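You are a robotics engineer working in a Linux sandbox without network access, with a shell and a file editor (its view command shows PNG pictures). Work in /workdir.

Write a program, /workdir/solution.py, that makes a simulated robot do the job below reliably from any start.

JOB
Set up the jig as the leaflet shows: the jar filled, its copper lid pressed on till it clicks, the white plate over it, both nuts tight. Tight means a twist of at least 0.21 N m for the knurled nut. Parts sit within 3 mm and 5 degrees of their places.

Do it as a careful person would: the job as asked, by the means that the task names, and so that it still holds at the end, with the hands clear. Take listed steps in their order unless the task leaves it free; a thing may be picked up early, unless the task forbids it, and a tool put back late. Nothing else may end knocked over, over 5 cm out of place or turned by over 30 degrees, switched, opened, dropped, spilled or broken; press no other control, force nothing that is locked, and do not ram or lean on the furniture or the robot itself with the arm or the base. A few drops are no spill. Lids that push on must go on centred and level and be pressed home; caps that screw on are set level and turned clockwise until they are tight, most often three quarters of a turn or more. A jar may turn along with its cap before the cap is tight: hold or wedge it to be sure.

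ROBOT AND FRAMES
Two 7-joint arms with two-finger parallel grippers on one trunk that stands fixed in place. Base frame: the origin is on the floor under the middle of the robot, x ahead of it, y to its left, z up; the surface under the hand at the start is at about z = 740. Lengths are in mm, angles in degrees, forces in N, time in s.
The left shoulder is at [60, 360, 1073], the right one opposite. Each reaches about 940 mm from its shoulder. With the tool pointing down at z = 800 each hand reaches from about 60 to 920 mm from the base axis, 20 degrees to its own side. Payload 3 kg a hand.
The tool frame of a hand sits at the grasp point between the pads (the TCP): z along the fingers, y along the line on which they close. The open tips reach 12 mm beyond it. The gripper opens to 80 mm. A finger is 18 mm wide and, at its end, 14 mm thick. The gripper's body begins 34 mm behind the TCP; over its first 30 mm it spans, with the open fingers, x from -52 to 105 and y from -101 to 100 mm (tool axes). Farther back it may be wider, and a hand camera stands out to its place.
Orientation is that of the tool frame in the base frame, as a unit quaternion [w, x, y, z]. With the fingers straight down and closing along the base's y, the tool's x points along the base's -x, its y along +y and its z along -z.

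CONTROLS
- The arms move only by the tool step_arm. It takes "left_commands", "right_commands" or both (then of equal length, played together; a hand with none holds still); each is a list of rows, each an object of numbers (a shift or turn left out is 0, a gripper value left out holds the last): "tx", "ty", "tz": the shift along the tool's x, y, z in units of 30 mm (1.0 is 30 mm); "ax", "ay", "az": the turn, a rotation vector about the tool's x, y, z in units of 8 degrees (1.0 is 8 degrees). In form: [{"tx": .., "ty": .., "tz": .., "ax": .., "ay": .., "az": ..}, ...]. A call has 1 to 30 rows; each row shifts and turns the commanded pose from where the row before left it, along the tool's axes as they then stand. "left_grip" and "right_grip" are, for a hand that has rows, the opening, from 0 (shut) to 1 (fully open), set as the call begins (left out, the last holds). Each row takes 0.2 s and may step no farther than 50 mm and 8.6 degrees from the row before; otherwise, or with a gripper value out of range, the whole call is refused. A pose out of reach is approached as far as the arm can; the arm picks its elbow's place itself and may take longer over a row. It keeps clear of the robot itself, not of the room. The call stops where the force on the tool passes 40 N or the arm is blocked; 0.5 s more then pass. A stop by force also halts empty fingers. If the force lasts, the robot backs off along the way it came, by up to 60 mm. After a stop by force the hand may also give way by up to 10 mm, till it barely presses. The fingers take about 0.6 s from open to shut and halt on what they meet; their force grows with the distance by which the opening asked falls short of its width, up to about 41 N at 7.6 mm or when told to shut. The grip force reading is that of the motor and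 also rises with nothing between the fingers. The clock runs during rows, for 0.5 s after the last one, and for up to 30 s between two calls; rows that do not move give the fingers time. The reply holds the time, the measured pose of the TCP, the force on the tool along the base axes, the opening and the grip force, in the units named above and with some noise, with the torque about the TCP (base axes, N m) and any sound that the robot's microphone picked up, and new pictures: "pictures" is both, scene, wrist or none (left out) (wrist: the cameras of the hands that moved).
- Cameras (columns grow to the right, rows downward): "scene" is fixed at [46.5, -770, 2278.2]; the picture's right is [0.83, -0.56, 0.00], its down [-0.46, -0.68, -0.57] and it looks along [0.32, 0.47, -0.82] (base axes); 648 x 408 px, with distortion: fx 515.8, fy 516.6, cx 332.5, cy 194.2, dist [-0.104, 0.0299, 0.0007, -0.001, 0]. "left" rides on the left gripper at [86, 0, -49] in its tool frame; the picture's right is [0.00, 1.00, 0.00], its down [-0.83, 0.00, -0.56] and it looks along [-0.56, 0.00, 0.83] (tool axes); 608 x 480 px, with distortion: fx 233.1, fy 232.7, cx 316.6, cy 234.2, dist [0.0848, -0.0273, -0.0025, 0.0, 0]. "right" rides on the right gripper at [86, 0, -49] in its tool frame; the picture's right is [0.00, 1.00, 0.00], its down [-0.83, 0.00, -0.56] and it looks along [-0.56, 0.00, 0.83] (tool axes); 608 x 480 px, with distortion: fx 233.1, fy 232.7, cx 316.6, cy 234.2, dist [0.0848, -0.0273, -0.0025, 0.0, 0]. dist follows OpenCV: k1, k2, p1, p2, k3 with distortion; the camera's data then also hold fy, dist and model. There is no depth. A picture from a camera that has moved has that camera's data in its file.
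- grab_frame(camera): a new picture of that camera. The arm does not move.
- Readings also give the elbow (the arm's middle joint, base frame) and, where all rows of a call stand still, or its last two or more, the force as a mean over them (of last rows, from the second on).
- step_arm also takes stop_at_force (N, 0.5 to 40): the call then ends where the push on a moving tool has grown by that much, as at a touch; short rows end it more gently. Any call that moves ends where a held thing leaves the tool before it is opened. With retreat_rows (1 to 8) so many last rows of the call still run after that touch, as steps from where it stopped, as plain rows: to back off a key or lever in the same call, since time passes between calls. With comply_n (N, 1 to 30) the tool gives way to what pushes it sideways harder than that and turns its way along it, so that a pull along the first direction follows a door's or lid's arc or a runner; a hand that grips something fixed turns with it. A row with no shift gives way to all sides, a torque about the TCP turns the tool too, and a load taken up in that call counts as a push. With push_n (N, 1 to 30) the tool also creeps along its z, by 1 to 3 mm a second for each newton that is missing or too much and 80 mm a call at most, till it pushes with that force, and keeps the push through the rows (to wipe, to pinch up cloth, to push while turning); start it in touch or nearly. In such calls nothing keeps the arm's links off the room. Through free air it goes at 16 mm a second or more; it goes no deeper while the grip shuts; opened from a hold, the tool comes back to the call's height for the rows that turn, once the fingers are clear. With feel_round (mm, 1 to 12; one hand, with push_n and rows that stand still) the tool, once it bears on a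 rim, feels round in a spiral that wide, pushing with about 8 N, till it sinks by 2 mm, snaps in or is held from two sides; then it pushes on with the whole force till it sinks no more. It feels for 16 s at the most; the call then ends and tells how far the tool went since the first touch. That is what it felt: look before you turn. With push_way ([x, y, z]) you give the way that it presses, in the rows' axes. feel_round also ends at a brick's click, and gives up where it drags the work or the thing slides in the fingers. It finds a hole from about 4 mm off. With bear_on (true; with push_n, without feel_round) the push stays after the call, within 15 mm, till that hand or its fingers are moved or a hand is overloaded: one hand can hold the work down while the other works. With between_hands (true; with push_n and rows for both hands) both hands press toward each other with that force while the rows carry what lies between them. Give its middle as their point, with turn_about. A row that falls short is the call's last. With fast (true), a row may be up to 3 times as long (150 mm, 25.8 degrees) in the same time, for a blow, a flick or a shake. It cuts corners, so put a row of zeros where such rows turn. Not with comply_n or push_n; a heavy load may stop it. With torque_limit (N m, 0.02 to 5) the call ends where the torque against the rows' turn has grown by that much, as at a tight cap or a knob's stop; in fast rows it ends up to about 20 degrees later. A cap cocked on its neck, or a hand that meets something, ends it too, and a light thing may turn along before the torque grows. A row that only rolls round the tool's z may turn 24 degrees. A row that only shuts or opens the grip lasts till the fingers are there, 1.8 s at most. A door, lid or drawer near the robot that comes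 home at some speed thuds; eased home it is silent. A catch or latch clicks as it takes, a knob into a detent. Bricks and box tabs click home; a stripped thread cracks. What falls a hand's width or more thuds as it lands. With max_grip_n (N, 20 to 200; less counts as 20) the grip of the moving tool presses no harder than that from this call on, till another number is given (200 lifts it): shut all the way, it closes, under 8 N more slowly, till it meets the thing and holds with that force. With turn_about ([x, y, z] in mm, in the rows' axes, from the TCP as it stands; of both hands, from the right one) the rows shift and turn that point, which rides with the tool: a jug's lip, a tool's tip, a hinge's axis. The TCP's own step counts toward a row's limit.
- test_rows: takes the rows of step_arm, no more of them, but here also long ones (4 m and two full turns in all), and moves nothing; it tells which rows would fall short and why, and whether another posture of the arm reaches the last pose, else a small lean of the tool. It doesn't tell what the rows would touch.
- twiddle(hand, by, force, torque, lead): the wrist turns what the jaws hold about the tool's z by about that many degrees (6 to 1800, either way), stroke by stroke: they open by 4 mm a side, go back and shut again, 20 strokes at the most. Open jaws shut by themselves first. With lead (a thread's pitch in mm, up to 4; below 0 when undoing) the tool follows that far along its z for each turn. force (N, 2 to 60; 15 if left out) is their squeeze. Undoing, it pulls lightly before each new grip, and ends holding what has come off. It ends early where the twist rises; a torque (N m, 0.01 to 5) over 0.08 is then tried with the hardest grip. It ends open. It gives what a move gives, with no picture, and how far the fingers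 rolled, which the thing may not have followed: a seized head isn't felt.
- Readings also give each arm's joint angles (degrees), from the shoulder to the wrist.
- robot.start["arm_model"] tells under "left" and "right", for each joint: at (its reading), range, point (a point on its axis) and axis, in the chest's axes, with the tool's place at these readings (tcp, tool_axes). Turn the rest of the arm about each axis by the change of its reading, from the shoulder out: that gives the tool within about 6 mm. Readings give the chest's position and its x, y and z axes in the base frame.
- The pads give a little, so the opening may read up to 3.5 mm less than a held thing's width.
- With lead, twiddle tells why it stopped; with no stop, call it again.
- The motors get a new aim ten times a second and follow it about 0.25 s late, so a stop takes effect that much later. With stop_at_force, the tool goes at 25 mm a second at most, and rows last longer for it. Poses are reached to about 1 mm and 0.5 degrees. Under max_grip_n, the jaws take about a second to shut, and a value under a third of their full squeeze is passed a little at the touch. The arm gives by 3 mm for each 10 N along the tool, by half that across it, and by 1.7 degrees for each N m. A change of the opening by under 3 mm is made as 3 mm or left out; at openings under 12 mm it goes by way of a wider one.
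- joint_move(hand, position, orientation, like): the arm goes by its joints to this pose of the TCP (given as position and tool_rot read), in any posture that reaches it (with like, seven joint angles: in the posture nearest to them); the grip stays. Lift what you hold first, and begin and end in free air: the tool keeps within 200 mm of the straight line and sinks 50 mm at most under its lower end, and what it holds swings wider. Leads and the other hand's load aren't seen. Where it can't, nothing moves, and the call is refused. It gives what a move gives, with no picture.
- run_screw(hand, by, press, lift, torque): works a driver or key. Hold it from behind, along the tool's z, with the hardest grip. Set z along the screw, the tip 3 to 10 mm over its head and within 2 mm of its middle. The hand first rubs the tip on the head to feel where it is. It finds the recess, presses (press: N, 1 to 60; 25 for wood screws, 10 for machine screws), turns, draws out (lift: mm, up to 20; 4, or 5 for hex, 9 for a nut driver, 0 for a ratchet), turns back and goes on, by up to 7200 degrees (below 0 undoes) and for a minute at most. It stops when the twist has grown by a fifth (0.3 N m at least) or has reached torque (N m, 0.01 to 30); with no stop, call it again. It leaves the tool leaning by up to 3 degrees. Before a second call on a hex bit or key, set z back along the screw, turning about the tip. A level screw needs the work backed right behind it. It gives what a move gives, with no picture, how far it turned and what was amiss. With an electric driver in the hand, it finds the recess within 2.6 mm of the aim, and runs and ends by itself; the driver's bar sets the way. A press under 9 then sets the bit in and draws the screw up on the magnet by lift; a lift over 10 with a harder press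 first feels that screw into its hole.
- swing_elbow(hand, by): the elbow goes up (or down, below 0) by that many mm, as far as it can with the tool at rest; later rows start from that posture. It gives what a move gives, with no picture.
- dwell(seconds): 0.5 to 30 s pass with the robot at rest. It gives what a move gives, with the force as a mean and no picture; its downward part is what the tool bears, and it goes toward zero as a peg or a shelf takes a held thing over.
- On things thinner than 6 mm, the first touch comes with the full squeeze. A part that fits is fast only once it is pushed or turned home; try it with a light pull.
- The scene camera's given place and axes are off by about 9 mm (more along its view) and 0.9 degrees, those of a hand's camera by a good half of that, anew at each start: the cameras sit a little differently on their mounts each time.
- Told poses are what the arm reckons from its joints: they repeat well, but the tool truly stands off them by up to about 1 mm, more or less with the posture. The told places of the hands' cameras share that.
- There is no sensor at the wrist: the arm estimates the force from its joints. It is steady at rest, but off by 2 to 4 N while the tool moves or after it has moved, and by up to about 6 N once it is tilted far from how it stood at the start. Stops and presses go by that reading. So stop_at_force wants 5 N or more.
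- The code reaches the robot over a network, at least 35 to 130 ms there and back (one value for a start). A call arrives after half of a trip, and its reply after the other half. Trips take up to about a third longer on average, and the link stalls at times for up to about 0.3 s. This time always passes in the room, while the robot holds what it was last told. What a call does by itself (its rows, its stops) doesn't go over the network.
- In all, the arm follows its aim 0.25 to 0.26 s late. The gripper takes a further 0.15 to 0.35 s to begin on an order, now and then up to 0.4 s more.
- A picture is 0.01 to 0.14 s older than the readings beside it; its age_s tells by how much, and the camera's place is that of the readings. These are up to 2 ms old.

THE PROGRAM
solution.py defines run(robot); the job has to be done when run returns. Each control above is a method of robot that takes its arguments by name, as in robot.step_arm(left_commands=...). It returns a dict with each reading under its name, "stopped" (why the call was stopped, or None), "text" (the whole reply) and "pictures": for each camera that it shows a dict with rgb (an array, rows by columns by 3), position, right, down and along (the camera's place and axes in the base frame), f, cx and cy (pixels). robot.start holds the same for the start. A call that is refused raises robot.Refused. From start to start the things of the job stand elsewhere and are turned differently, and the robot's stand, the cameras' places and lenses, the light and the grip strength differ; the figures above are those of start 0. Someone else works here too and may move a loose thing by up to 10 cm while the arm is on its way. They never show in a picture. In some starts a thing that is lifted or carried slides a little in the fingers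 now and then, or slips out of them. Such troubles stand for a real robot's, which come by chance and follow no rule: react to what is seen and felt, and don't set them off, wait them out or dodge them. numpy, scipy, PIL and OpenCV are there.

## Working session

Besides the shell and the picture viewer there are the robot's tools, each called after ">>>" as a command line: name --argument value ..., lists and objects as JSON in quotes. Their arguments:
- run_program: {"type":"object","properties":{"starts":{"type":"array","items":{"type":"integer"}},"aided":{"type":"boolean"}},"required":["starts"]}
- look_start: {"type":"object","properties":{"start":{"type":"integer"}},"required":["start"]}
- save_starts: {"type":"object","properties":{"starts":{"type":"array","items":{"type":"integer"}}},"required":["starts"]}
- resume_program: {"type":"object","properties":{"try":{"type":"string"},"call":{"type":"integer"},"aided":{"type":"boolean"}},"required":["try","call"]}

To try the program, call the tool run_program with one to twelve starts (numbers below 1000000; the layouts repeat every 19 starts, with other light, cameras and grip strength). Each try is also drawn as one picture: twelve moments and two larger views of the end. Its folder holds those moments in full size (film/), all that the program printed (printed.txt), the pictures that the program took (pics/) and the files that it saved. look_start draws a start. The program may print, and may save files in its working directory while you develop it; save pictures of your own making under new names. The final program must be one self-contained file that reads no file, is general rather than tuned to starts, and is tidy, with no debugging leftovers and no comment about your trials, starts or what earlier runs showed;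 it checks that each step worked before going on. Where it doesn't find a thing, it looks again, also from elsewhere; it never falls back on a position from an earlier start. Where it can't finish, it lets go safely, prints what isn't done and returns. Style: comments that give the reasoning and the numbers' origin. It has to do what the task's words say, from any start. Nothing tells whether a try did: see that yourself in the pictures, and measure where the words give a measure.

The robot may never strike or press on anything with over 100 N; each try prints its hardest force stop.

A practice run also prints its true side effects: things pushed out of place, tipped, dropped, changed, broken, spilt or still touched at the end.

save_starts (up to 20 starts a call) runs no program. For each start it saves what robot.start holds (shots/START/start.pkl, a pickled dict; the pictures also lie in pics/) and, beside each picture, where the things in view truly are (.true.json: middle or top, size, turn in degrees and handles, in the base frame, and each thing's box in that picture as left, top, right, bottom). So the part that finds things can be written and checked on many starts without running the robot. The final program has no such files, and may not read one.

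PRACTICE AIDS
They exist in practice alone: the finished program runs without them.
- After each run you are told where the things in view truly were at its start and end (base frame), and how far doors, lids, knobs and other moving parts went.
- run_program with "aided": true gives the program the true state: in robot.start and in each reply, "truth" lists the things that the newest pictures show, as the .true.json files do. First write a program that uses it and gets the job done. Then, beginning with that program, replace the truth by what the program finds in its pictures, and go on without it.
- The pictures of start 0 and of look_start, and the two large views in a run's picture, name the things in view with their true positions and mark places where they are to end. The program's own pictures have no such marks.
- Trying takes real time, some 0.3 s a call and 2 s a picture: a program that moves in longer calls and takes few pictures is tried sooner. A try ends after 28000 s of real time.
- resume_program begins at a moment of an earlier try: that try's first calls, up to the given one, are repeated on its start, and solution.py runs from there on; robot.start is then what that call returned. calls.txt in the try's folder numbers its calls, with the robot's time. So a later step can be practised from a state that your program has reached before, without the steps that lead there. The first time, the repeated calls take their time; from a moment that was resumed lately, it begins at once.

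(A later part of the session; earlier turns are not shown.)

```bash
cd /workdir && cat src/p3.py
```

```text
# ---------------------------------------------------------------------------
# Finding the parts
# ---------------------------------------------------------------------------
COLOUR = {"ring": "blue", "jar": "copper", "lid": "copper", "bundle": "purple", "spacer": "dark",
          "washer": "dark", "nut": "brass", "plate": "white"}


def skin(kind):
    """Points on a part in its own frame, for keeping clear of it."""
    radius, height = SIZE[kind]
    if kind == "plate":
        return np.vstack([block(ORIGIN, PLATE_HALF, z, 0) for z in (0, height)])
    if kind == "nut":
        collar = NUT_COLLAR[1]
        return np.vstack([tube(collar * UP, radius, height - collar), tube(ORIGIN, NUT_COLLAR[0], height)])
    radii = {"jar": (radius, radius - 2), "ring": (radius, radius - RING_WALL)}
    return np.vstack([tube(ORIGIN, r, height) for r in radii.get(kind, np.arange(radius, 0, -8))])


SKIN = {kind: skin(kind) for kind in SIZE}


class Part:
    """The middle of a part's foot and its axes: z is its own up, x the plate's long way or the jar's label."""

    def __init__(self, kind, foot, axes=np.eye(3)):
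        self.kind, self.foot, self.axes = kind, np.array(foot, float), axes
        self.radius, self.height = SIZE[kind]
        self.axis, self.yaw = axes[:, 2], bearing(axes[:, 0])
        self.middle = self.foot + self.axis * self.height / 2
        self.tilt = float(np.degrees(np.arccos(np.clip(self.axis[2], -1, 1))))

    def __str__(self):
        return f"{self.kind} at ({self.middle[0]:.0f}, {self.middle[1]:.0f})"

    @classmethod
    def about(cls, kind, middle, axes):
        return cls(kind, middle - axes[:, 2] * SIZE[kind][1] / 2, axes)

    def reversed(self):
        return Part.about(self.kind, self.middle, self.axes * (1, -1, -1))

    def raised(self, z):
        """The part moved up, if need be, so that none of it is under this height."""
        return Part(self.kind, self.foot + max(z - self.surface()[:, 2].min(), 0) * UP, self.axes)

    def surface(self):
        return self.foot + SKIN[self.kind] @ self.axes.T

    def covers(self, points, margin=0.0):
        """Which points lie over or under the part."""
        flat = np.asarray(points, float)[..., :2]
        if self.kind != "plate" and self.tilt < 10:
            return np.linalg.norm(flat - self.middle[:2], axis=-1) < self.radius + margin
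        return cKDTree(self.surface()[:, :2]).query(flat, distance_upper_bound=margin + 4)[0] < np.inf


def colour_map(view, name):
    """How much of a colour each pixel shows, about 0 for none and 1 for a part of that colour.

    Light and colour cast differ, so colours are taken relative to the grey table. Then the logs
    of red/green and blue/green are: ring -0.5, 0.3; lid 0.47, -0.18; jar floor 0.31, -0.16;
    nut 0.17, -0.5; bundle 0.25, 0.5. The log of brightness is -0.9 for black parts and 0.34
    for the plate.
    """
    if not view.maps:
        flat, pixels = top_view(view, view.rgb, table_grid((530, 930), (-500, 560), 8.0), TABLE)
        table = flat[view.inside(pixels) & ~view.hidden(pixels)]
        if len(table) < 100:
            table = view.rgb[:300:4, ::4].reshape(-1, 3)
        # Most of what is darker than the table's upper third is shadow or jig.
        low, high = np.percentile(table.sum(1), (50, 80))
        grey = np.median(table[(table.sum(1) >= low) & (table.sum(1) <= high)], 0)
        r, g, b = cv2.split(cv2.GaussianBlur(view.rgb, (0, 0), 0.7) / grey.astype(np.float32) + 0.08)
        u, v, bright = np.log(r / g), np.log(b / g), (r + g + b) / 3.24
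        neutral = np.clip(2 - np.hypot(u, v) / 0.13, 0, 1)
        view.maps = {"blue": -u / 0.45,
                     "purple": np.minimum(u / 0.15, v / 0.35),
                     "copper": np.minimum.reduce([u / 0.28, (0.06 - v) / 0.15, (u + 0.6 * v) / 0.15]),
                     "brass": np.minimum((-v - u) / 0.3, -v / 0.4),
                     "dark": (0.9 - bright) / 0.45 * neutral,
                     "white": (bright - 1) / 0.3 * neutral,
                     "solid": (0.9 - bright) / 0.45 + np.clip(v, 0, None),
                     "bright": bright}
    return view.maps[name]


def mean_top_view(views, name, grid, z):
    """The mean over the views: only what truly lies at height z comes out at full strength."""
    total, weight = np.zeros(grid.shape[:2], np.float32), np.full(grid.shape[:2], 1e-3, np.float32)
    for view in views:
        flat, pixels = top_view(view, np.clip(colour_map(view, name), 0, 1), grid, z)
        drop = view.place[2] - z
        steep = drop / np.sqrt(drop ** 2 + np.sum((grid - view.place[:2]) ** 2, -1))
        w = (view.inside(pixels) & ~view.hidden(pixels)) * steep ** 2
        total += w * flat
        weight += w
    return total / weight * (weight > 0.15)


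def band_mean(image, step, inner, outer, mask=None):
    """The mean of an image between two radii round each of its cells."""
    r = np.linalg.norm(kernel_grid(outer, step), axis=-1)
    k = ((r >= inner) & (r <= outer)).astype(np.float32)
    mask = np.ones_like(image) if mask is None else mask.astype(np.float32)
    return cv2.filter2D(image * mask, -1, k) / np.maximum(cv2.filter2D(mask, -1, k), 0.3 * k.sum())


def peaks(score, grid, least, spacing, most=6):
    score, found = score.copy(), []
    while len(found) < most and score.max() > least:
        i = np.unravel_index(np.argmax(score), score.shape)
        found.append((float(score[i]), grid[i]))
        score[np.linalg.norm(grid - grid[i], axis=-1) < spacing] = -1
    return found


def silhouette(radius, low, high, eye):
    """The outline of a cylinder round the z axis: an arc of each end, and its two sides."""
    near = bearing(eye)
    spread = np.degrees(np.arccos(min(radius / max(np.hypot(*eye[:2]), 1e-3), 0.999)))
    arcs = {False: (near - spread, near + spread), True: (near + spread, near + 360 - spread)}
    n = int(np.clip(radius, 14, 40))
    sides = [line(radius * out + low * UP, radius * out + high * UP, out, int(np.clip((high - low) / 4, 2, 10)))
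             for out in (heading(near - spread), heading(near + spread))]
    return (circle(high * UP, radius, n, *arcs[bool(eye[2] > high)], upward=1),
            circle(low * UP, radius, n, *arcs[bool(eye[2] < low)], upward=-1), join(*sides))


def outline(kind, eye):
    """The edges that show a part, each with the colour that ends there. All is in the part's own frame."""
    (radius, height), colour, near = SIZE[kind], COLOUR[kind], bearing(eye)
    facing, hidden = (height, 0.0) if eye[2] > height / 2 else (0.0, height)    # its two ends
    if kind == "plate":
        edges = []
        for s in (1, -1):
            edges.append(circle(np.array([s * POST_Y, 0, facing]), HOLE_RADIUS, 24, outward=-1))
            for yaw, (a, b) in ((0, PLATE_HALF), (90, PLATE_HALF[::-1])):
                m, way = facing * UP + s * a * heading(yaw), (b - 6) * heading(yaw + 90)
                edges.append(line(m - way, m + way, s * heading(yaw), int(b / 4)))
        return [(join(*edges), "bright")]
    if kind == "jar":       # clear, but for its copper floor and the glint along its rim
        rim = circle(height * UP, radius + 0.3, 50), circle(height * UP, radius - 2.3, 50, outward=-1)
        return [(circle(JAR_FLOOR * UP, radius - 1.5, 40), colour), (join(*rim), "bright")]
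    if kind == "lid":       # its flange hides its wall
        return [(circle((height - 1) * UP, radius - 0.5, 70), colour)]
    if kind == "bundle":    # loose wrappers of radius 19.5 on both sides of a white band from 44 to 66 mm
        spread = np.degrees(np.arccos(min(radius / max(np.hypot(*eye[:2]), 1e-3), 0.999)))
        band = [circle(z * UP, radius, 22, near - spread, near + spread, 0, way) for z, way in ((44, -1), (66, 1))]
        return [(join(*(silhouette(19.5, z, z + 24, eye)[2] for z in (14, 72))), "solid"), (join(*band), "bright")]
    if kind == "nut":       # the knurled head hides most of the collar
        edges = [(join(*silhouette(radius - 0.1, NUT_COLLAR[1], height, eye)), colour)]
        if abs(eye[2] - facing) > 0.3 * np.linalg.norm(eye):
            edges.append((circle(facing * UP, STUD_RADIUS + 0.2, 20, outward=-1), "bright"))
        return edges
    edges = silhouette(radius, 0, height, eye)
    if kind == "ring":
        edges += (circle(facing * UP, radius - RING_WALL, 30, near - 80, near + 80, outward=-1),
                  circle(hidden * UP, radius - RING_WALL, 30, near + 100, near + 260, outward=-1))
    return [(join(*edges), colour)]


def fit_part(part, views, reach=5.0, z_doubt=0.7, tilt_doubt=0.01):
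    """Lay a part's outline on the views. Gives the part as fitted and the share of its outline seen.

    reach is how far (mm) it may lie from where it is thought to be, z_doubt the doubt in its height.
    """
    def posed(x):
        return Part.about(part.kind, part.middle + x[:3], part.axes @ turn(x[3:6]))

    def placed(edge, guess):
        return guess.foot + edge[0] @ guess.axes.T, edge[1] @ guess.axes.T, edge[2] @ guess.axes.T

    # x: the shift, the turn about the part's own axes, and the blur that moves all edges out or in alike
    x = np.zeros(7)
    doubts = np.array([30, 30, z_doubt / 2, tilt_doubt / 2, tilt_doubt / 2, 20 if part.kind == "plate" else 0.01, 0.3])
    for mm in (reach, reach / 2, 1.0, 1.0):
        guess, matches, seen = posed(x), [], 0
        for view in views:
            pixels = np.clip(mm * view.focal[0] / np.linalg.norm(view.place - guess.middle), 1.5, 14)
            for edge, colour in outline(part.kind, (view.place - guess.foot) @ guess.axes):
                found = find_edge(view, colour_map(view, colour), placed(edge, guess), -1, pixels)
                clear = view.inside(found[0]) & ~view.hidden(found[0])
                matches.append((view, edge, found, clear & (found[2] > (0.02 if part.kind == "jar" else 0.045))))
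                seen += clear.sum()

        def errors(x):
            guess = posed(x)
            return np.concatenate([(misfit(v, placed(edge, guess), f) - x[6])[ok] for v, edge, f, ok in matches])

        def residuals(x):
            e, scale = errors(x), max(mm / 3, 0.6)
            return np.r_[np.sign(e) * scale * np.sqrt(np.log1p((e / scale) ** 2)), x / doubts]

        x = least_squares(residuals, x, max_nfev=6).x
    return posed(x), np.sum(np.abs(errors(x)) < 1.2) / max(seen, 20)


class Leaflet:
    """The leaflet's board, found as the plane of printed features behind the jig."""

    def __init__(self, views, jig):
        sift, matcher = cv2.SIFT_create(contrastThreshold=0.02), cv2.BFMatcher()
        features, points = [], []
        for view in views:
            keys, looks = sift.detectAndCompute(np.clip(150 * colour_map(view, "bright"), 0, 255).astype(np.uint8), None)
            if len(keys) > 1:
                features.append((view.place, view.rays([k.pt for k in keys]), looks))
        for (p, rays_p, looks_p), (q, rays_q, looks_q) in itertools.combinations(features, 2):
            for best, second in matcher.knnMatch(looks_p, looks_q, k=2):
                a, b = rays_p[best.queryIdx], rays_q[best.trainIdx]
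                if best.distance < 0.75 * second.distance and a @ b < 0.985:    # 10 degrees of parallax
                    s, t = np.linalg.lstsq(np.c_[a, -b], q - p, rcond=None)[0]
                    if s > 0 and np.linalg.norm(p + s * a - q - t * b) < 4:
                        points.append(p + s * a)
        points = np.array(points).reshape(-1, 3)
        points = points[(points[:, 2] > TABLE + 10) & (points[:, 0] > jig.centre[0]) & (points[:, 0] < 1300)]
        self.points, inliers = np.zeros((0, 3)), []
        rng = np.random.default_rng(0)
        for _ in range(300 * (len(points) >= 30)):
            a, b, c = points[rng.choice(len(points), 3, replace=False)]
            normal = unit(np.cross(b - a, c - a))
            near = points[abs((points - a) @ normal) < 5]
            if np.hypot(*normal[:2]) > 0.6 and len(near) > len(inliers):
                inliers = near
        if len(inliers) < 30:
            return
        middle = inliers.mean(0)
        normal = np.linalg.svd(inliers - middle, full_matrices=False)[2][2]
        level = unit(np.cross(UP, normal))
        rise = np.cross(normal, level)
        # The outermost print lies up to 30 mm inside the board's edges.
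        s0, s1 = np.percentile((inliers - middle) @ level, (1, 99)) + (-35, 35)
        foot = middle - rise * (middle[2] - TABLE) / rise[2]
        self.points = np.array([foot + s * level + t * rise for s in np.arange(s0, s1 + 5, 8)
                                for t in np.arange(0, LEAFLET_LENGTH, 8)])

    def covers(self, points):
        if not len(self.points):
            return np.zeros(points.shape[:-1], bool)
        return cKDTree(self.points[:, :2]).query(points[..., :2], distance_upper_bound=8)[0] < 8


def spot_parts(views, kind, area, free, ground=None):
    """Likely places of one kind of part, best first, with scores of 0 to 1.

    It stands on the table, or, with ground(points), lies anyhow on whatever is there.
    """
    step = 2.0
    grid = table_grid(*area, step)
    free, name, (radius, height) = free(grid), COLOUR[kind], SIZE[kind]
    floor = ground(grid) if ground else np.full(grid.shape[:2], TABLE)

    def level(height):
        return mean_top_view(views, name, grid, floor + height)

    if kind == "plate":
        flat, k, best = level(REST_HEIGHT + height), kernel_grid(140, step), []
        for yaw in range(0, 180, 3):
            beyond = np.max(abs(k @ spin(yaw)[:2, :2]) - PLATE_HALF, -1)
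            inner, outer = beyond < 0, (beyond > 3) & (beyond < 14)
            score = cv2.filter2D(flat, -1, (inner / inner.sum() - outer / outer.sum()).astype(np.float32))
            best += [(s, Part(kind, at(p, TABLE + REST_HEIGHT), spin(yaw))) for s, p in peaks(score * free, grid, 0.2, 100, 1)]
        return sorted(best, key=lambda b: -b[0])[:1]
    if kind == "ring":
        flat = level(12)
        score = band_mean(flat, step, radius - 10, radius - 1) - band_mean(flat, step, 0, radius - 22)
    elif kind == "bundle" and not ground:       # purple above and below its white band
        score = np.sqrt(np.prod([np.maximum(band_mean(level(h), step, 0, radius - 3), 0) for h in (22, 88)], 0))
    elif kind == "bundle":
        score = 2 * band_mean(level(radius) ** 2, step, 0, 45)
    else:
        flat = level({"jar": JAR_FLOOR, "spacer": 12}.get(kind, height / 2))
        score = band_mean(flat, step, 0, radius - 1) - band_mean(flat, step, radius + 8, radius + 16, free)
    return [(s, Part(kind, at(p, ground(p[None])[0] if ground else TABLE))) for s, p in peaks(score * free, grid, 0.15, 1.7 * radius)]


def views_of(point, views, most=5):
    """The nearest of the views that show a point."""
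    shown = [v for v in views if v.inside(v.project(point), 10) and not v.hidden(v.project(point))]
    return sorted(shown, key=lambda v: np.linalg.norm(v.place - point))[:most]


# Least colour score, and least share of the outline seen, for a find to count. True parts
# reach about 1.5 times these; shadows, bolts and print stay under them.
ENOUGH = {"ring": (0.5, 0.45), "jar": (0.3, 0.35), "lid": (0.5, 0.4), "bundle": (0.35, 0.4),
          "plate": (0.45, 0.45), "nut": (0.5, 0.5), "spacer": (0.45, 0.55), "washer": (0.45, 0.65)}
ALIKE = (("ring",), ("lid", "jar"), ("plate",), ("bundle",), ("nut",), ("spacer", "washer"))


def find_parts(views, taken, wanted):
    """The parts that stand on the table. taken(grid) masks what is known; wanted counts each kind."""
    found = []

    def free(grid):
        return ~np.any([taken(grid)] + [p.covers(grid, 1) for p in found], 0)

    for kinds in ALIKE:
        fits = []
        for kind in kinds:      # kinds of one colour compete for a place by their outlines
            for score, guess in spot_parts(views, kind, (WORK_X, WORK_Y), free):
                near = views_of(guess.foot, views)
                if score > ENOUGH[kind][0] and len(near) >= 2:
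                    part, share = fit_part(guess, near, 7)
                    if share > ENOUGH[kind][1] and free(part.middle[None])[0]:
                        fits.append((share + score / 4, part))
        claimed = []
        for _, part in sorted(fits, key=lambda f: -f[0]):
            if not any(p.covers(part.middle, 5) for p in claimed):
                claimed.append(part)
                if sum(p.kind == part.kind for p in found) < wanted[part.kind]:
                    found.append(part)
    return found


def marks(kind):
    """Points, in a part's own frame, just inside the edges of what shows its colour."""
    radius, height = SIZE[kind]
    if kind == "plate":
        return np.array([(x, y, z) for x in np.linspace(-117, 117, 14) for y in (-26, 26) for z in (2, 8)])
    circles = {"ring": [(r, z) for r in (radius - 2, radius - RING_WALL + 2) for z in (2, height - 2)],
               "jar": [(radius - 5, JAR_FLOOR), (radius - 20, JAR_FLOOR)],
               "lid": [(radius - 3, height - 1.5), (radius - 8, 2)],
               "bundle": [(15, z) for z in (12, 38, 72, 98)],
               "nut": [(radius - 1.2, NUT_COLLAR[1] + 1.2), (radius - 1.2, height - 1.2), (NUT_COLLAR[0] - 1, 1)]}
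    circles = circles.get(kind, [(radius - 1.2, 1.2), (radius - 1.2, height - 1.2)])
    return np.vstack([circle(z * UP, r, 16)[0] for r, z in circles])


def colour_at(part, view):
    """How much of its colour shows at a part's place; None if the view does not hold it all."""
    pixels = view.project(part.foot + marks(part.kind) @ part.axes.T)
    if not np.all(view.inside(pixels) & ~view.hidden(pixels)):
        return None
    colour = "solid" if COLOUR[part.kind] == "dark" else COLOUR[part.kind]
    return np.mean(np.clip(sample(colour_map(view, colour), pixels), 0, 1))


def with_label(jar, views):
    """The jar with its x axis toward its label: a purple stripe, 82 degrees long, runs 86 mm over its foot."""
    angles = np.arange(0, 360, 2.0)
    total, weight = np.zeros(len(angles)), np.full(len(angles), 1e-3)
    points, _, out = (e @ jar.axes.T for e in circle(86 * UP, jar.radius, len(angles), -1, 359))
    for view in views:
        pixels = view.project(jar.foot + points)
        facing = np.abs(np.sum(unit(view.place - jar.foot - points) * out, 1)) * (view.inside(pixels) & ~view.hidden(pixels))
        total += facing * np.clip(sample(colour_map(view, "purple"), pixels), 0, 1)
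        weight += facing
    purple = np.minimum(total / weight, 0.5) - 0.25
    fit = gaussian_filter1d([np.sum(purple[abs(wrap(angles - a)) <= 41]) for a in angles], 1.5, mode="wrap")
    return Part("jar", jar.foot, jar.axes @ spin(angles[np.argmax(fit)]))


# The tilts at which each part can rest on a flat top. A nut also rests on the edges of its head and collar.
RESTS = {"ring": (0,), "jar": (0, 90), "bundle": (0, 90), "lid": (0, 180), "spacer": (0, 90),
         "plate": (0,), "washer": (0, 90), "nut": (0, 43, 90, 180)}


def any_pose(guess, views, ground):
    """Fit a part that may have fallen. Gives a score, the part, and the shares of its colour and outline that show.

    Random guesses climb toward the pose that has most of its marks on the part's colour: one swarm
    for each way of resting on the ground(points), and a free one for a part that leans on something.
    """
    kind, rng, n = guess.kind, np.random.default_rng(0), 60
    points, size = marks(kind) - guess.height / 2 * UP, np.hypot(guess.radius, guess.height / 2)
    maps = [np.clip(colour_map(v, COLOUR[kind]), 0, 1) for v in views]

    def unpack(x):      # x: the middle, the way of the tilt, the tilt, and the plate's yaw
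        return x[:, :3], Rotation.from_euler("ZYZ", np.c_[x[:, 3:5], x[:, 5] - x[:, 3]], degrees=True).as_matrix()

    def colour(x):
        middles, axes = unpack(x)
        placed, total, count = middles[:, None] + points @ axes.transpose(0, 2, 1), 0, 1e-3
        for view, image in zip(views, maps):
            pixels = view.project(placed)
            seen = view.inside(pixels) & ~view.hidden(pixels)
            total, count = total + np.sum(sample(image, pixels) * seen, 1), count + seen.sum(1)
        return total / np.maximum(count, 1.5 * len(points)) - 0.05 * np.maximum(TABLE - placed[..., 2].min(1), 0)

    fits = []
    for tilt in (*RESTS[kind], None):
        free = tilt is None
        x = np.c_[guess.middle + rng.normal(0, size / 3, (n, 3)), rng.uniform(0, (360, 180, 360), (n, 3))]
        if free and size > 50 and guess.height < 20:       # wide, flat parts only lean a little
            x[:, 4] = rng.choice(RESTS[kind], n) + rng.normal(0, 12, n)
        if not free:
            x[:, 4], depth = tilt, -((SKIN[kind] - guess.height / 2 * UP) @ turn([0, tilt, 0])[2]).min()
        x[:, 5] *= kind == "plate"
        score, steps = np.full(n, -np.inf), np.array([size / 3] * 2 + [free * size / 3, 40, free * 20, 40 * (kind == "plate")])
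        for scale in np.geomspace(1, 0.02, 90 if free else 40):
            tries = x + scale * steps * rng.normal(size=x.shape) * (rng.random(x.shape) < 0.6)
            if not free:
                tries[:, 2] = ground(tries) + depth
            new = colour(tries)
            x[new > score], score = tries[new > score], np.maximum(new, score)
            order = np.argsort(score)
            x[order[:3]], score[order[:3]] = x[order[-3:]], score[order[-3:]]
        middles, axes = unpack(x[[np.argmax(score)]])
        part, share = fit_part(Part.about(kind, middles[0], axes[0]), views, 3, *((6, 12) if free else (1, 3 if tilt % 180 else 0.01)))
        # A wrong way of resting can match the outline too, but only by floating or sinking.
        afloat = 2 if free else max(abs(part.middle[2] - middles[0, 2]) - 1, 0)
        fits.append((share + score.max() - 0.06 * afloat, part, score.max(), share))
    any_pose.dbg = fits
    return max(fits, key=lambda f: f[0])
```

```bash
cd /workdir && cat src/p4.py
```

```text
# ---------------------------------------------------------------------------
# The arms
# ---------------------------------------------------------------------------
TIP = 12.0                      # the finger tips reach this far past the TCP
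TIP_GAP = 1.5                   # and stay this far over what a part lies on, as heights are known to 1 mm
TRAVEL = STUD_TOP + 35          # at this height of the TCP an empty, upright hand clears the studs
ROW_MM, ROW_DEGREES = 36.0, 7.0     # a row may be 50 mm and 8.6 degrees at the most
CARRY_MM = 26.0                 # with a load, 130 mm a second: what is lost at speed skids or topples
STILL = [{}]


class Arm:
    """One arm. step_arm's rows are relative, so the pose last asked for is kept here."""

    def __init__(self, robot, name):
        self.robot, self.name, self.side = robot, name, 1 if name == "left" else -1
        self.shoulder = np.array([60.0, 360.0 * self.side, 1073.0])
        self.mid_yaw = -60.0 * self.side    # the last joint turns 140 degrees either way from here
        self.mount, self.jig, self.camera_offsets = np.zeros(6), None, []
        self.read(robot.start)
        self.anchor()
        self.plain_joints = self.joints

    def read(self, reply):
        w, x, y, z = self.quaternion = list(reply[self.name + "_tool_rot"])
        self.joints = list(reply[self.name + "_joint angles"])
        self.axes = Rotation.from_quat([x, y, z, w]).as_matrix()
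        self.position = np.array(reply[self.name + "_position"], float)
        self.force = np.array(reply[self.name + "_ft_force"], float)
        self.torque = np.array(reply[self.name + "_wrist_torque"], float)
        self.width = reply[self.name + "_gripper_width"]
        self.stopped, self.text = reply.get("stopped") or "", reply.get("text", "")

    def anchor(self):
        """Take the measured pose as the one asked for: so it is after a stop or a felt move."""
        self.aim, self.angles = self.position.copy(), tool_angles(self.axes, self.mid_yaw)

    def play(self, rows, opening=None, **options):
        options[self.name + "_commands"] = rows
        if opening is not None:
            options[self.name + "_grip"] = float(np.clip(opening / 80, 0, 1))
        self.read(self.robot.step_arm(**options))

    def follow(self, points, angles, opening=None, **options):
        """One row for each of these poses. Gives False if something stopped the arm on its way.

        The yaw is never wrapped, so that the wrist stays within its range.
        """
        start, frames, rows = self.aim, tool_axes(*np.vstack([self.angles, angles]).T), []
        for axes, following, way in zip(frames, frames[1:], np.diff(np.vstack([start, points]), axis=0)):
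            twist = Rotation.from_matrix(axes.T @ following).as_rotvec(degrees=True)
            rows.append(dict(zip(("tx", "ty", "tz", "ax", "ay", "az"), map(float, [*axes.T @ way / 30, *twist / 8]))))
        for first in range(0, len(rows), 30):
            self.play(rows[first:first + 30], opening, **options)
            if "as much as was asked" in self.stopped:
                # After a touch the aim lies on the line, as far as the tool got.
                way = unit(points[-1] - start)
                self.aim = start + way * ((self.position - start) @ way)
                return False
            if self.stopped or "out of reach" in self.text:
                self.anchor()
                return False
        self.aim, self.angles = np.array(points[-1], float), np.array(angles[-1], float)
        return True

    def move(self, position, angles=None, step=ROW_MM, **options):
        """A straight line, bent toward the shoulder where it leaves the arm's reach."""
        angles = self.angles if angles is None else angles
        n = int(max(np.linalg.norm(position - self.aim) / step, np.linalg.norm(angles - self.angles) / ROW_DEGREES)) + 1
        points, angles = np.linspace(self.aim, position, n + 1)[1:], np.linspace(self.angles, angles, n + 1)[1:]
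        for i in range(n - 1):
            points[i] = self.within_reach(points[i], tool_axes(*angles[i]), 4)
        return self.follow(points, angles, **options)

    def settle(self, position, angles, within=0.3):
        """A short move in free air; then take out what it missed by (friction leaves up to 1 mm)."""
        for attempt in range(4):
            skew = np.degrees(Rotation.from_matrix(self.axes.T @ tool_axes(*angles)).magnitude())
            if apart(self.position, position) < within and abs(self.position[2] - position[2]) < 1.5 and skew < 0.6:
                break
            if attempt:
                self.anchor()
            if not self.move(position, angles, step=15):
                break

    def lower(self, z, force=7.0):
        """Go straight down to z, unless something is touched first. Gives True at a touch."""
        return not self.move(at(self.aim, z), step=4.5, stop_at_force=force)

    def rise(self, z, step=ROW_MM):
        if self.aim[2] < z - 0.5:
            self.move(self.within_reach(at(self.aim, z), self.axes, 3), step=step)

    def wound_up(self):
        """Where the upper arm stands upright, joints 1 and 3 can drift against each other to their stops at 164."""
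        return max(abs(self.joints[0]), abs(self.joints[2])) > 90

    def unwind(self):
        self.read(self.robot.joint_move(hand=self.name, position=list(map(float, self.position)),
                                        orientation=self.quaternion, like=self.plain_joints))
        self.anchor()

    def jaws(self, opening, force=200.0):
        self.play(STILL, opening, max_grip_n=force)

    def press(self, force, rows, **options):
        """Push straight down, however the tool leans."""
        self.play(STILL * rows, push_n=force, push_way=list(map(float, -UP @ self.axes)), **options)
        self.anchor()

    def look(self):
        """A picture. Its told place is off the told TCP by a steady 1 to 2 mm, which is taken out."""
        picture = self.robot.grab_frame(camera=self.name)["pictures"][self.name]
        self.camera_offsets.append(picture["position"] - self.position - self.axes @ CAMERA_IN_TOOL)
        place = picture["position"] - np.median(self.camera_offsets, 0)
        return View(dict(picture, position=place), self.mount, self.width)

    def wrist(self, position, axes):
        """By the robot's arm_model the wrist lies 207 mm behind the TCP and 88 mm to the side, toward the arm."""
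        z = axes[..., 2]
        d = self.shoulder - position
        return position - 207 * z + 88 * unit(d - z * np.sum(d * z, -1, keepdims=True))

    def spare_reach(self, position, axes):
        """How far the arm is from being stretched out: the wrist gets at most 719 mm from the shoulder."""
        return 719 - np.linalg.norm(self.wrist(position, axes) - self.shoulder, axis=-1)

    def within_reach(self, position, axes, spare):
        position = np.array(position, float)
        while self.spare_reach(position, axes) < spare and apart(position, self.shoulder) > 100:
            position -= 2 * unit(at(position - self.shoulder, 0))
        return position

    def yaws(self, step, through=0.0):
        """The yaws that the wrist can take, in steps that pass through a given one."""
        yaws = through + step * np.arange(-np.ceil(540 / step), np.ceil(540 / step))
        return yaws[abs(yaws - self.mid_yaw) < 138]

    def awkwardness(self, position, axes, yaw, opening, obstacles, least_gap=1.0):
        """The cost of coming straight down to a pose; infinite if that cannot be."""
        swing = abs(yaw - self.mid_yaw)
        spare = self.spare_reach(np.array([position, at(position, max(position[2], TRAVEL + 20))]), axes).min()
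        if spare < 5 or swing > 138:
            return np.inf
        fingers, body = clearances(position, axes, opening, obstacles)
        body = min(body, np.linalg.norm(obstacles - self.wrist(position, axes), axis=1).min(initial=200) - WRIST_RADIUS)
        if fingers < least_gap or body < 4:
            return np.inf
        return (max(10 / max(fingers, 1) - 1, 0) + max(18 / (body - 2) - 1, 0) + max(30 / spare - 1, 0)
                + (swing / 110) ** 4 + 0.001 * abs(yaw))


# The hand behind the fingers as boxes in the tool frame (low and high corner).
HAND = np.array([[[-26, -101, -175], [26, 101, -35]],       # body
                 [[-56, -18, -88], [-25, 18, -40]],         # block opposite the camera
                 [[25, -20, -120], [110, 20, -46]],         # camera and its bracket
                 [[-47, -22, -280], [47, 22, -105]],        # the round flange, as two boxes
                 [[-38, -40, -280], [38, 40, -105]]])
WRIST_RADIUS = 90.0


def hang(axes):
    """How far the finger tips, and the rest of the hand, hang under the TCP."""
    return (-TIP * axes[2, 2] + 9.5 * abs(axes[2, 0]),
            -np.minimum(HAND[:, 0] * axes[2], HAND[:, 1] * axes[2]).sum(1).min())


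def outside_by(gaps):
    """Signed distance from a box, given how far a point lies outside it along each axis."""
    return np.linalg.norm(np.maximum(gaps, 0), axis=-1) + np.minimum(gaps.max(-1), 0)


def clearances(position, axes, opening, obstacles):
    """The gaps from the fingers, and from the rest of the hand, to the obstacles or the table."""
    tips, lowest = position[2] - np.array(hang(axes))
    tips -= (opening / 2 + 14.5) * abs(axes[2, 1])
    if tips < TABLE or lowest < TABLE:
        return -1, -1
    local = (obstacles[obstacles[:, 2] > lowest - 18] - position) @ axes
    body = outside_by(np.maximum(HAND[:, 0, None] - local, local - HAND[:, 1, None])).min(initial=50)
    # What lies lower than the tips is not in the fingers' way. A finger is 14.5 mm
    # thick at its end and slants outward to 26 mm at its root.
    local = (obstacles[obstacles[:, 2] > tips - 0.5] - position) @ axes
    x, y, z = abs(local[:, 0]), abs(local[:, 1]) - opening / 2, local[:, 2]
    across = np.maximum(-y, y - np.interp(z, (-21, -4), (26, 14.5)))
    fingers = outside_by(np.c_[x - np.interp(z, (-21, -19), (11, 9)), across, np.maximum(z - TIP, -40 - z)])
    return fingers.min(initial=50), min(body, lowest - TABLE)


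def hand_points(opening):
    """Points some 20 mm apart on the fingers and on the front faces of the hand's boxes."""
    points = [[(x, side * (opening / 2 + y), z) for x in (-9, 9) for side in (1, -1) for y, z in ((0, TIP), (14, TIP), (26, -21))]]
    for low, high in HAND:
        xs, ys = (np.linspace(a, b, int((b - a) / 22) + 2) for a, b in zip(low[:2], high[:2]))
        points.append([(x, y, high[2]) for x in xs for y in ys])
        points.append([(x, y, max(low[2], high[2] - 40)) for x in xs[[0, -1]] for y in ys])
    return np.vstack(points)


# ---------------------------------------------------------------------------
# Grips
# ---------------------------------------------------------------------------
# Near the table the camera allows a lean of 28 degrees one way, the block opposite it 45 the other.
PITCHES = (0, 10, -10, 18, -18, 25, -25, 28, -32, -40, -44, -52)
# The jaws' opening while they hold each part; the pads give about a millimetre.
HELD_WIDTH = {"ring": 11.2, "jar": 1.6, "bundle": 42.0, "lid": 71.2, "spacer": 19.0,
              "plate": 57.6, "washer": 23.2, "nut": 28.8}
# The opening on the way to a part, and a narrow one for letting it go and for cramped places.
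OPENINGS = {"ring": (28, 20), "jar": (24, 16), "bundle": (62, 49), "lid": (50, 50), "spacer": (32, 25),
            "plate": (80, 68), "washer": (36, 29), "nut": (42, 35)}


class Grip:
    """How a part is held: the TCP and the tool's axes in the part's frame, spun so that the jaws close along y."""

    def __init__(self, arm, kind, yaw, lean, offset, cost=0.0):
        self.arm, self.kind, self.yaw, self.lean, self.cost = arm, kind, yaw, lean, cost + 0.12 * abs(lean)
        self.offset, self.stance = np.array(offset, float), tool_axes(0, lean)
        self.opening, self.release = OPENINGS[kind]

    def pose(self, foot, yaw, axis=UP):
        """The TCP and the tool's axes that put the part there."""
        frame = frame_about(axis, yaw)
        return foot + frame @ self.offset, frame @ self.stance

    def on(self, part):
        """The TCP and the tool's angles that take the part."""
        position, axes = self.pose(part.foot, self.yaw, part.axis)
        return position, tool_angles(axes, self.yaw)

    def held(self):
        """The part as the hand should now be holding it."""
        frame = self.arm.axes @ self.stance.T
        return Part(self.kind, self.arm.position - frame @ self.offset, frame)


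def grips_on(part, arm):
    """All ways in which an arm might take a part as it lies."""
    kind, lowest = part.kind, part.surface()[:, 2].min()
    if kind == "plate":
        yaws = arm.yaws(180, part.yaw)
    else:
        yaws = arm.yaws(7.5 if abs(part.axis[2]) > 0.5 else 180, bearing(part.axis) if part.tilt > 3 else 0)
    for pitch, yaw in itertools.product(PITCHES, yaws):
        frame = frame_about(part.axis, yaw)
        lean = wrap(pitch + np.degrees(np.arctan2(-frame[2, 0], frame[2, 2])))
        if abs(frame[2, 1]) > 0.4 or (abs(lean) > 46 and kind in ("ring", "jar", "lid", "plate")):
            continue
        low = max(hang(tool_axes(0, lean))[0], TIP) + TIP_GAP
        if kind == "ring":          # by its wall, high enough for the inner finger to clear the disc
            offsets = [(0, side * (part.radius - RING_WALL / 2), low + 4.3) for side in (1, -1)]
        elif kind == "jar":         # too wide for the jaws: by its rim
            offsets = [(0, side * (part.radius - 1), part.height - 8) for side in (1, -1)]
        elif kind == "lid":         # from inside, as fingers outside would meet the jar
            offsets = [(0, 0, low + 1.8)]
        elif kind == "plate":
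            offsets = [(0, 0, z) for z in (low - 2.5, low)]
        elif kind == "bundle" and part.tilt < 20:   # by its very top, which ends 28 mm under the jar's rim
            offsets = [(x - 7 * np.sin(np.radians(lean)), 0, part.height + 1) for x in (-4, 4)]
        else:                       # on its axis, and higher where the tips would meet what it lies on
            height = {"bundle": 98, "spacer": 19 if part.tilt < 20 else 14, "washer": 4, "nut": 14.8 if part.tilt < 20 else 11}[kind]
            lift = lowest + max(hang(tool_axes(0, pitch))[0], TIP) + TIP_GAP - (part.foot + height * part.axis)[2]
            offsets = [height * UP + max(lift, 0) * frame[2]]
            # Beside the base or another part the fingers may have to stand a little off the middle, or higher.
            for shift in [4 * heading(yaw), -4 * heading(yaw)] + [6.5 * UP] * (kind == "spacer" and part.tilt < 20):
                yield Grip(arm, kind, yaw, lean, offsets[0] + shift @ frame, 3)
        for offset in offsets:
            yield Grip(arm, kind, yaw, lean, offset)


def low_way(grip, goal, angles, cloud, risk):
    """Rows that carry a held part to a pose, round things rather than over them, so that a fall is short.

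    The way is a Bezier curve, found by random search, that keeps 12 mm from all in the cloud.
    risk(points) weighs a fall there. Gives the TCP's places and the tool's angles.
    """
    arm, cell, margin = grip.arm, 4.0, 12.0
    corner = np.array([WORK_X[0], WORK_Y[0]]) - 200
    heights = np.full((int(np.ptp(WORK_X) / cell) + 100, int(np.ptp(WORK_Y) / cell) + 100), TABLE, np.float32)

    def cells(points):
        return tuple(np.clip((points[..., i] - corner[i]) / cell, 0, heights.shape[i] - 1).astype(int) for i in (0, 1))

    np.maximum.at(heights, cells(cloud), cloud[:, 2])
    heights = cv2.dilate(heights, (np.linalg.norm(kernel_grid(margin, cell), axis=-1) <= margin + 1).astype(np.uint8))

    t = np.linspace(0, 1, 70)[:, None]
    turns = arm.angles + (angles - arm.angles) * np.interp(t, (0.05, 0.6), (0, 1))
    frames = tool_axes(*turns.T)
    part = (SKIN[grip.kind] - grip.offset) @ grip.stance
    part = part[np.unique(np.round(part * (1, 1, 0.3) / 7), axis=0, return_index=True)[1]]
    part = np.vstack([part, ((SKIN[grip.kind][SKIN[grip.kind][:, 2] == 0] - grip.offset) @ grip.stance)[::2]])
    body = np.vstack([hand_points(HELD_WIDTH[grip.kind]), part]) @ frames.transpose(0, 2, 1)
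    straight = arm.aim + t * (goal - arm.aim)
    wrist = (arm.wrist(straight, frames) - straight)[:, None] + block(ORIGIN, (65, 65), -55, 0)[::17]
    body, foot = np.concatenate([body, wrist], 1), frames @ (-grip.offset @ grip.stance)

    def way(via):
        flat = (1 - t) ** 3 * arm.aim[:2] + 3 * t * (1 - t) * ((1 - t) * via[0] + t * via[1]) + t ** 3 * goal[:2]
        least = np.max(heights[cells(flat[:, None] + body[..., :2])] - body[..., 2], 1) + margin
        least[[0, -1]] = np.maximum(least[[0, -1]], (arm.aim[2] + margin, goal[2]))
        gone = np.r_[0, np.cumsum(np.linalg.norm(np.diff(flat, axis=0), axis=1))]
        points = np.c_[flat, np.max(least - 4 * abs(gone - gone[:, None]), 1)]      # slopes of 4 to 1 at most
        return np.vstack([arm.aim, points, goal])

    def cost(via):
        points = way(via)
        under = np.vstack([foot[:1], foot]) + (points[1:] + points[:-1]) / 2
        lengths = np.linalg.norm(np.diff(points, axis=0), axis=1)
        overreach = np.maximum(5 - arm.spare_reach(points[1:-1], frames), 0)
        return lengths @ (1 + risk(under) * (under[:, 2] - TABLE) / 30) + 200 * overreach.sum()

    via, rng = np.linspace(arm.aim[:2], goal[:2], 4)[1:3], np.random.default_rng(0)
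    for spread, n in ((250, 150), (140, 50), (90, 30), (50, 30), (25, 30)):
        via = min([via, *(via + rng.normal(0, spread, (n, 2, 2)))], key=cost)
    return in_rows(way(via), np.vstack([arm.angles, turns, angles]))


def in_rows(points, angles):
    """The fewest rows, each of the length that a row may have, that stay within 3 mm of a way."""
    fine = np.linspace(0, len(points) - 1, 12 * len(points) - 11)
    points, angles = (np.array([np.interp(fine, range(len(a)), c) for c in a.T]).T for a in (points, angles))
    kept = [0]
    for i in range(1, len(points)):
        chord, between = points[i] - points[kept[-1]], points[kept[-1]:i] - points[kept[-1]]
        if i > kept[-1] + 1 and (np.linalg.norm(chord) > CARRY_MM or np.linalg.norm(angles[i] - angles[kept[-1]]) > ROW_DEGREES
                                 or np.linalg.norm(np.cross(between, unit(chord)), axis=1).max() > 3):
            kept.append(i - 1)
    kept = kept[1:] + [len(points) - 1]
    return points[kept], angles[kept]
```

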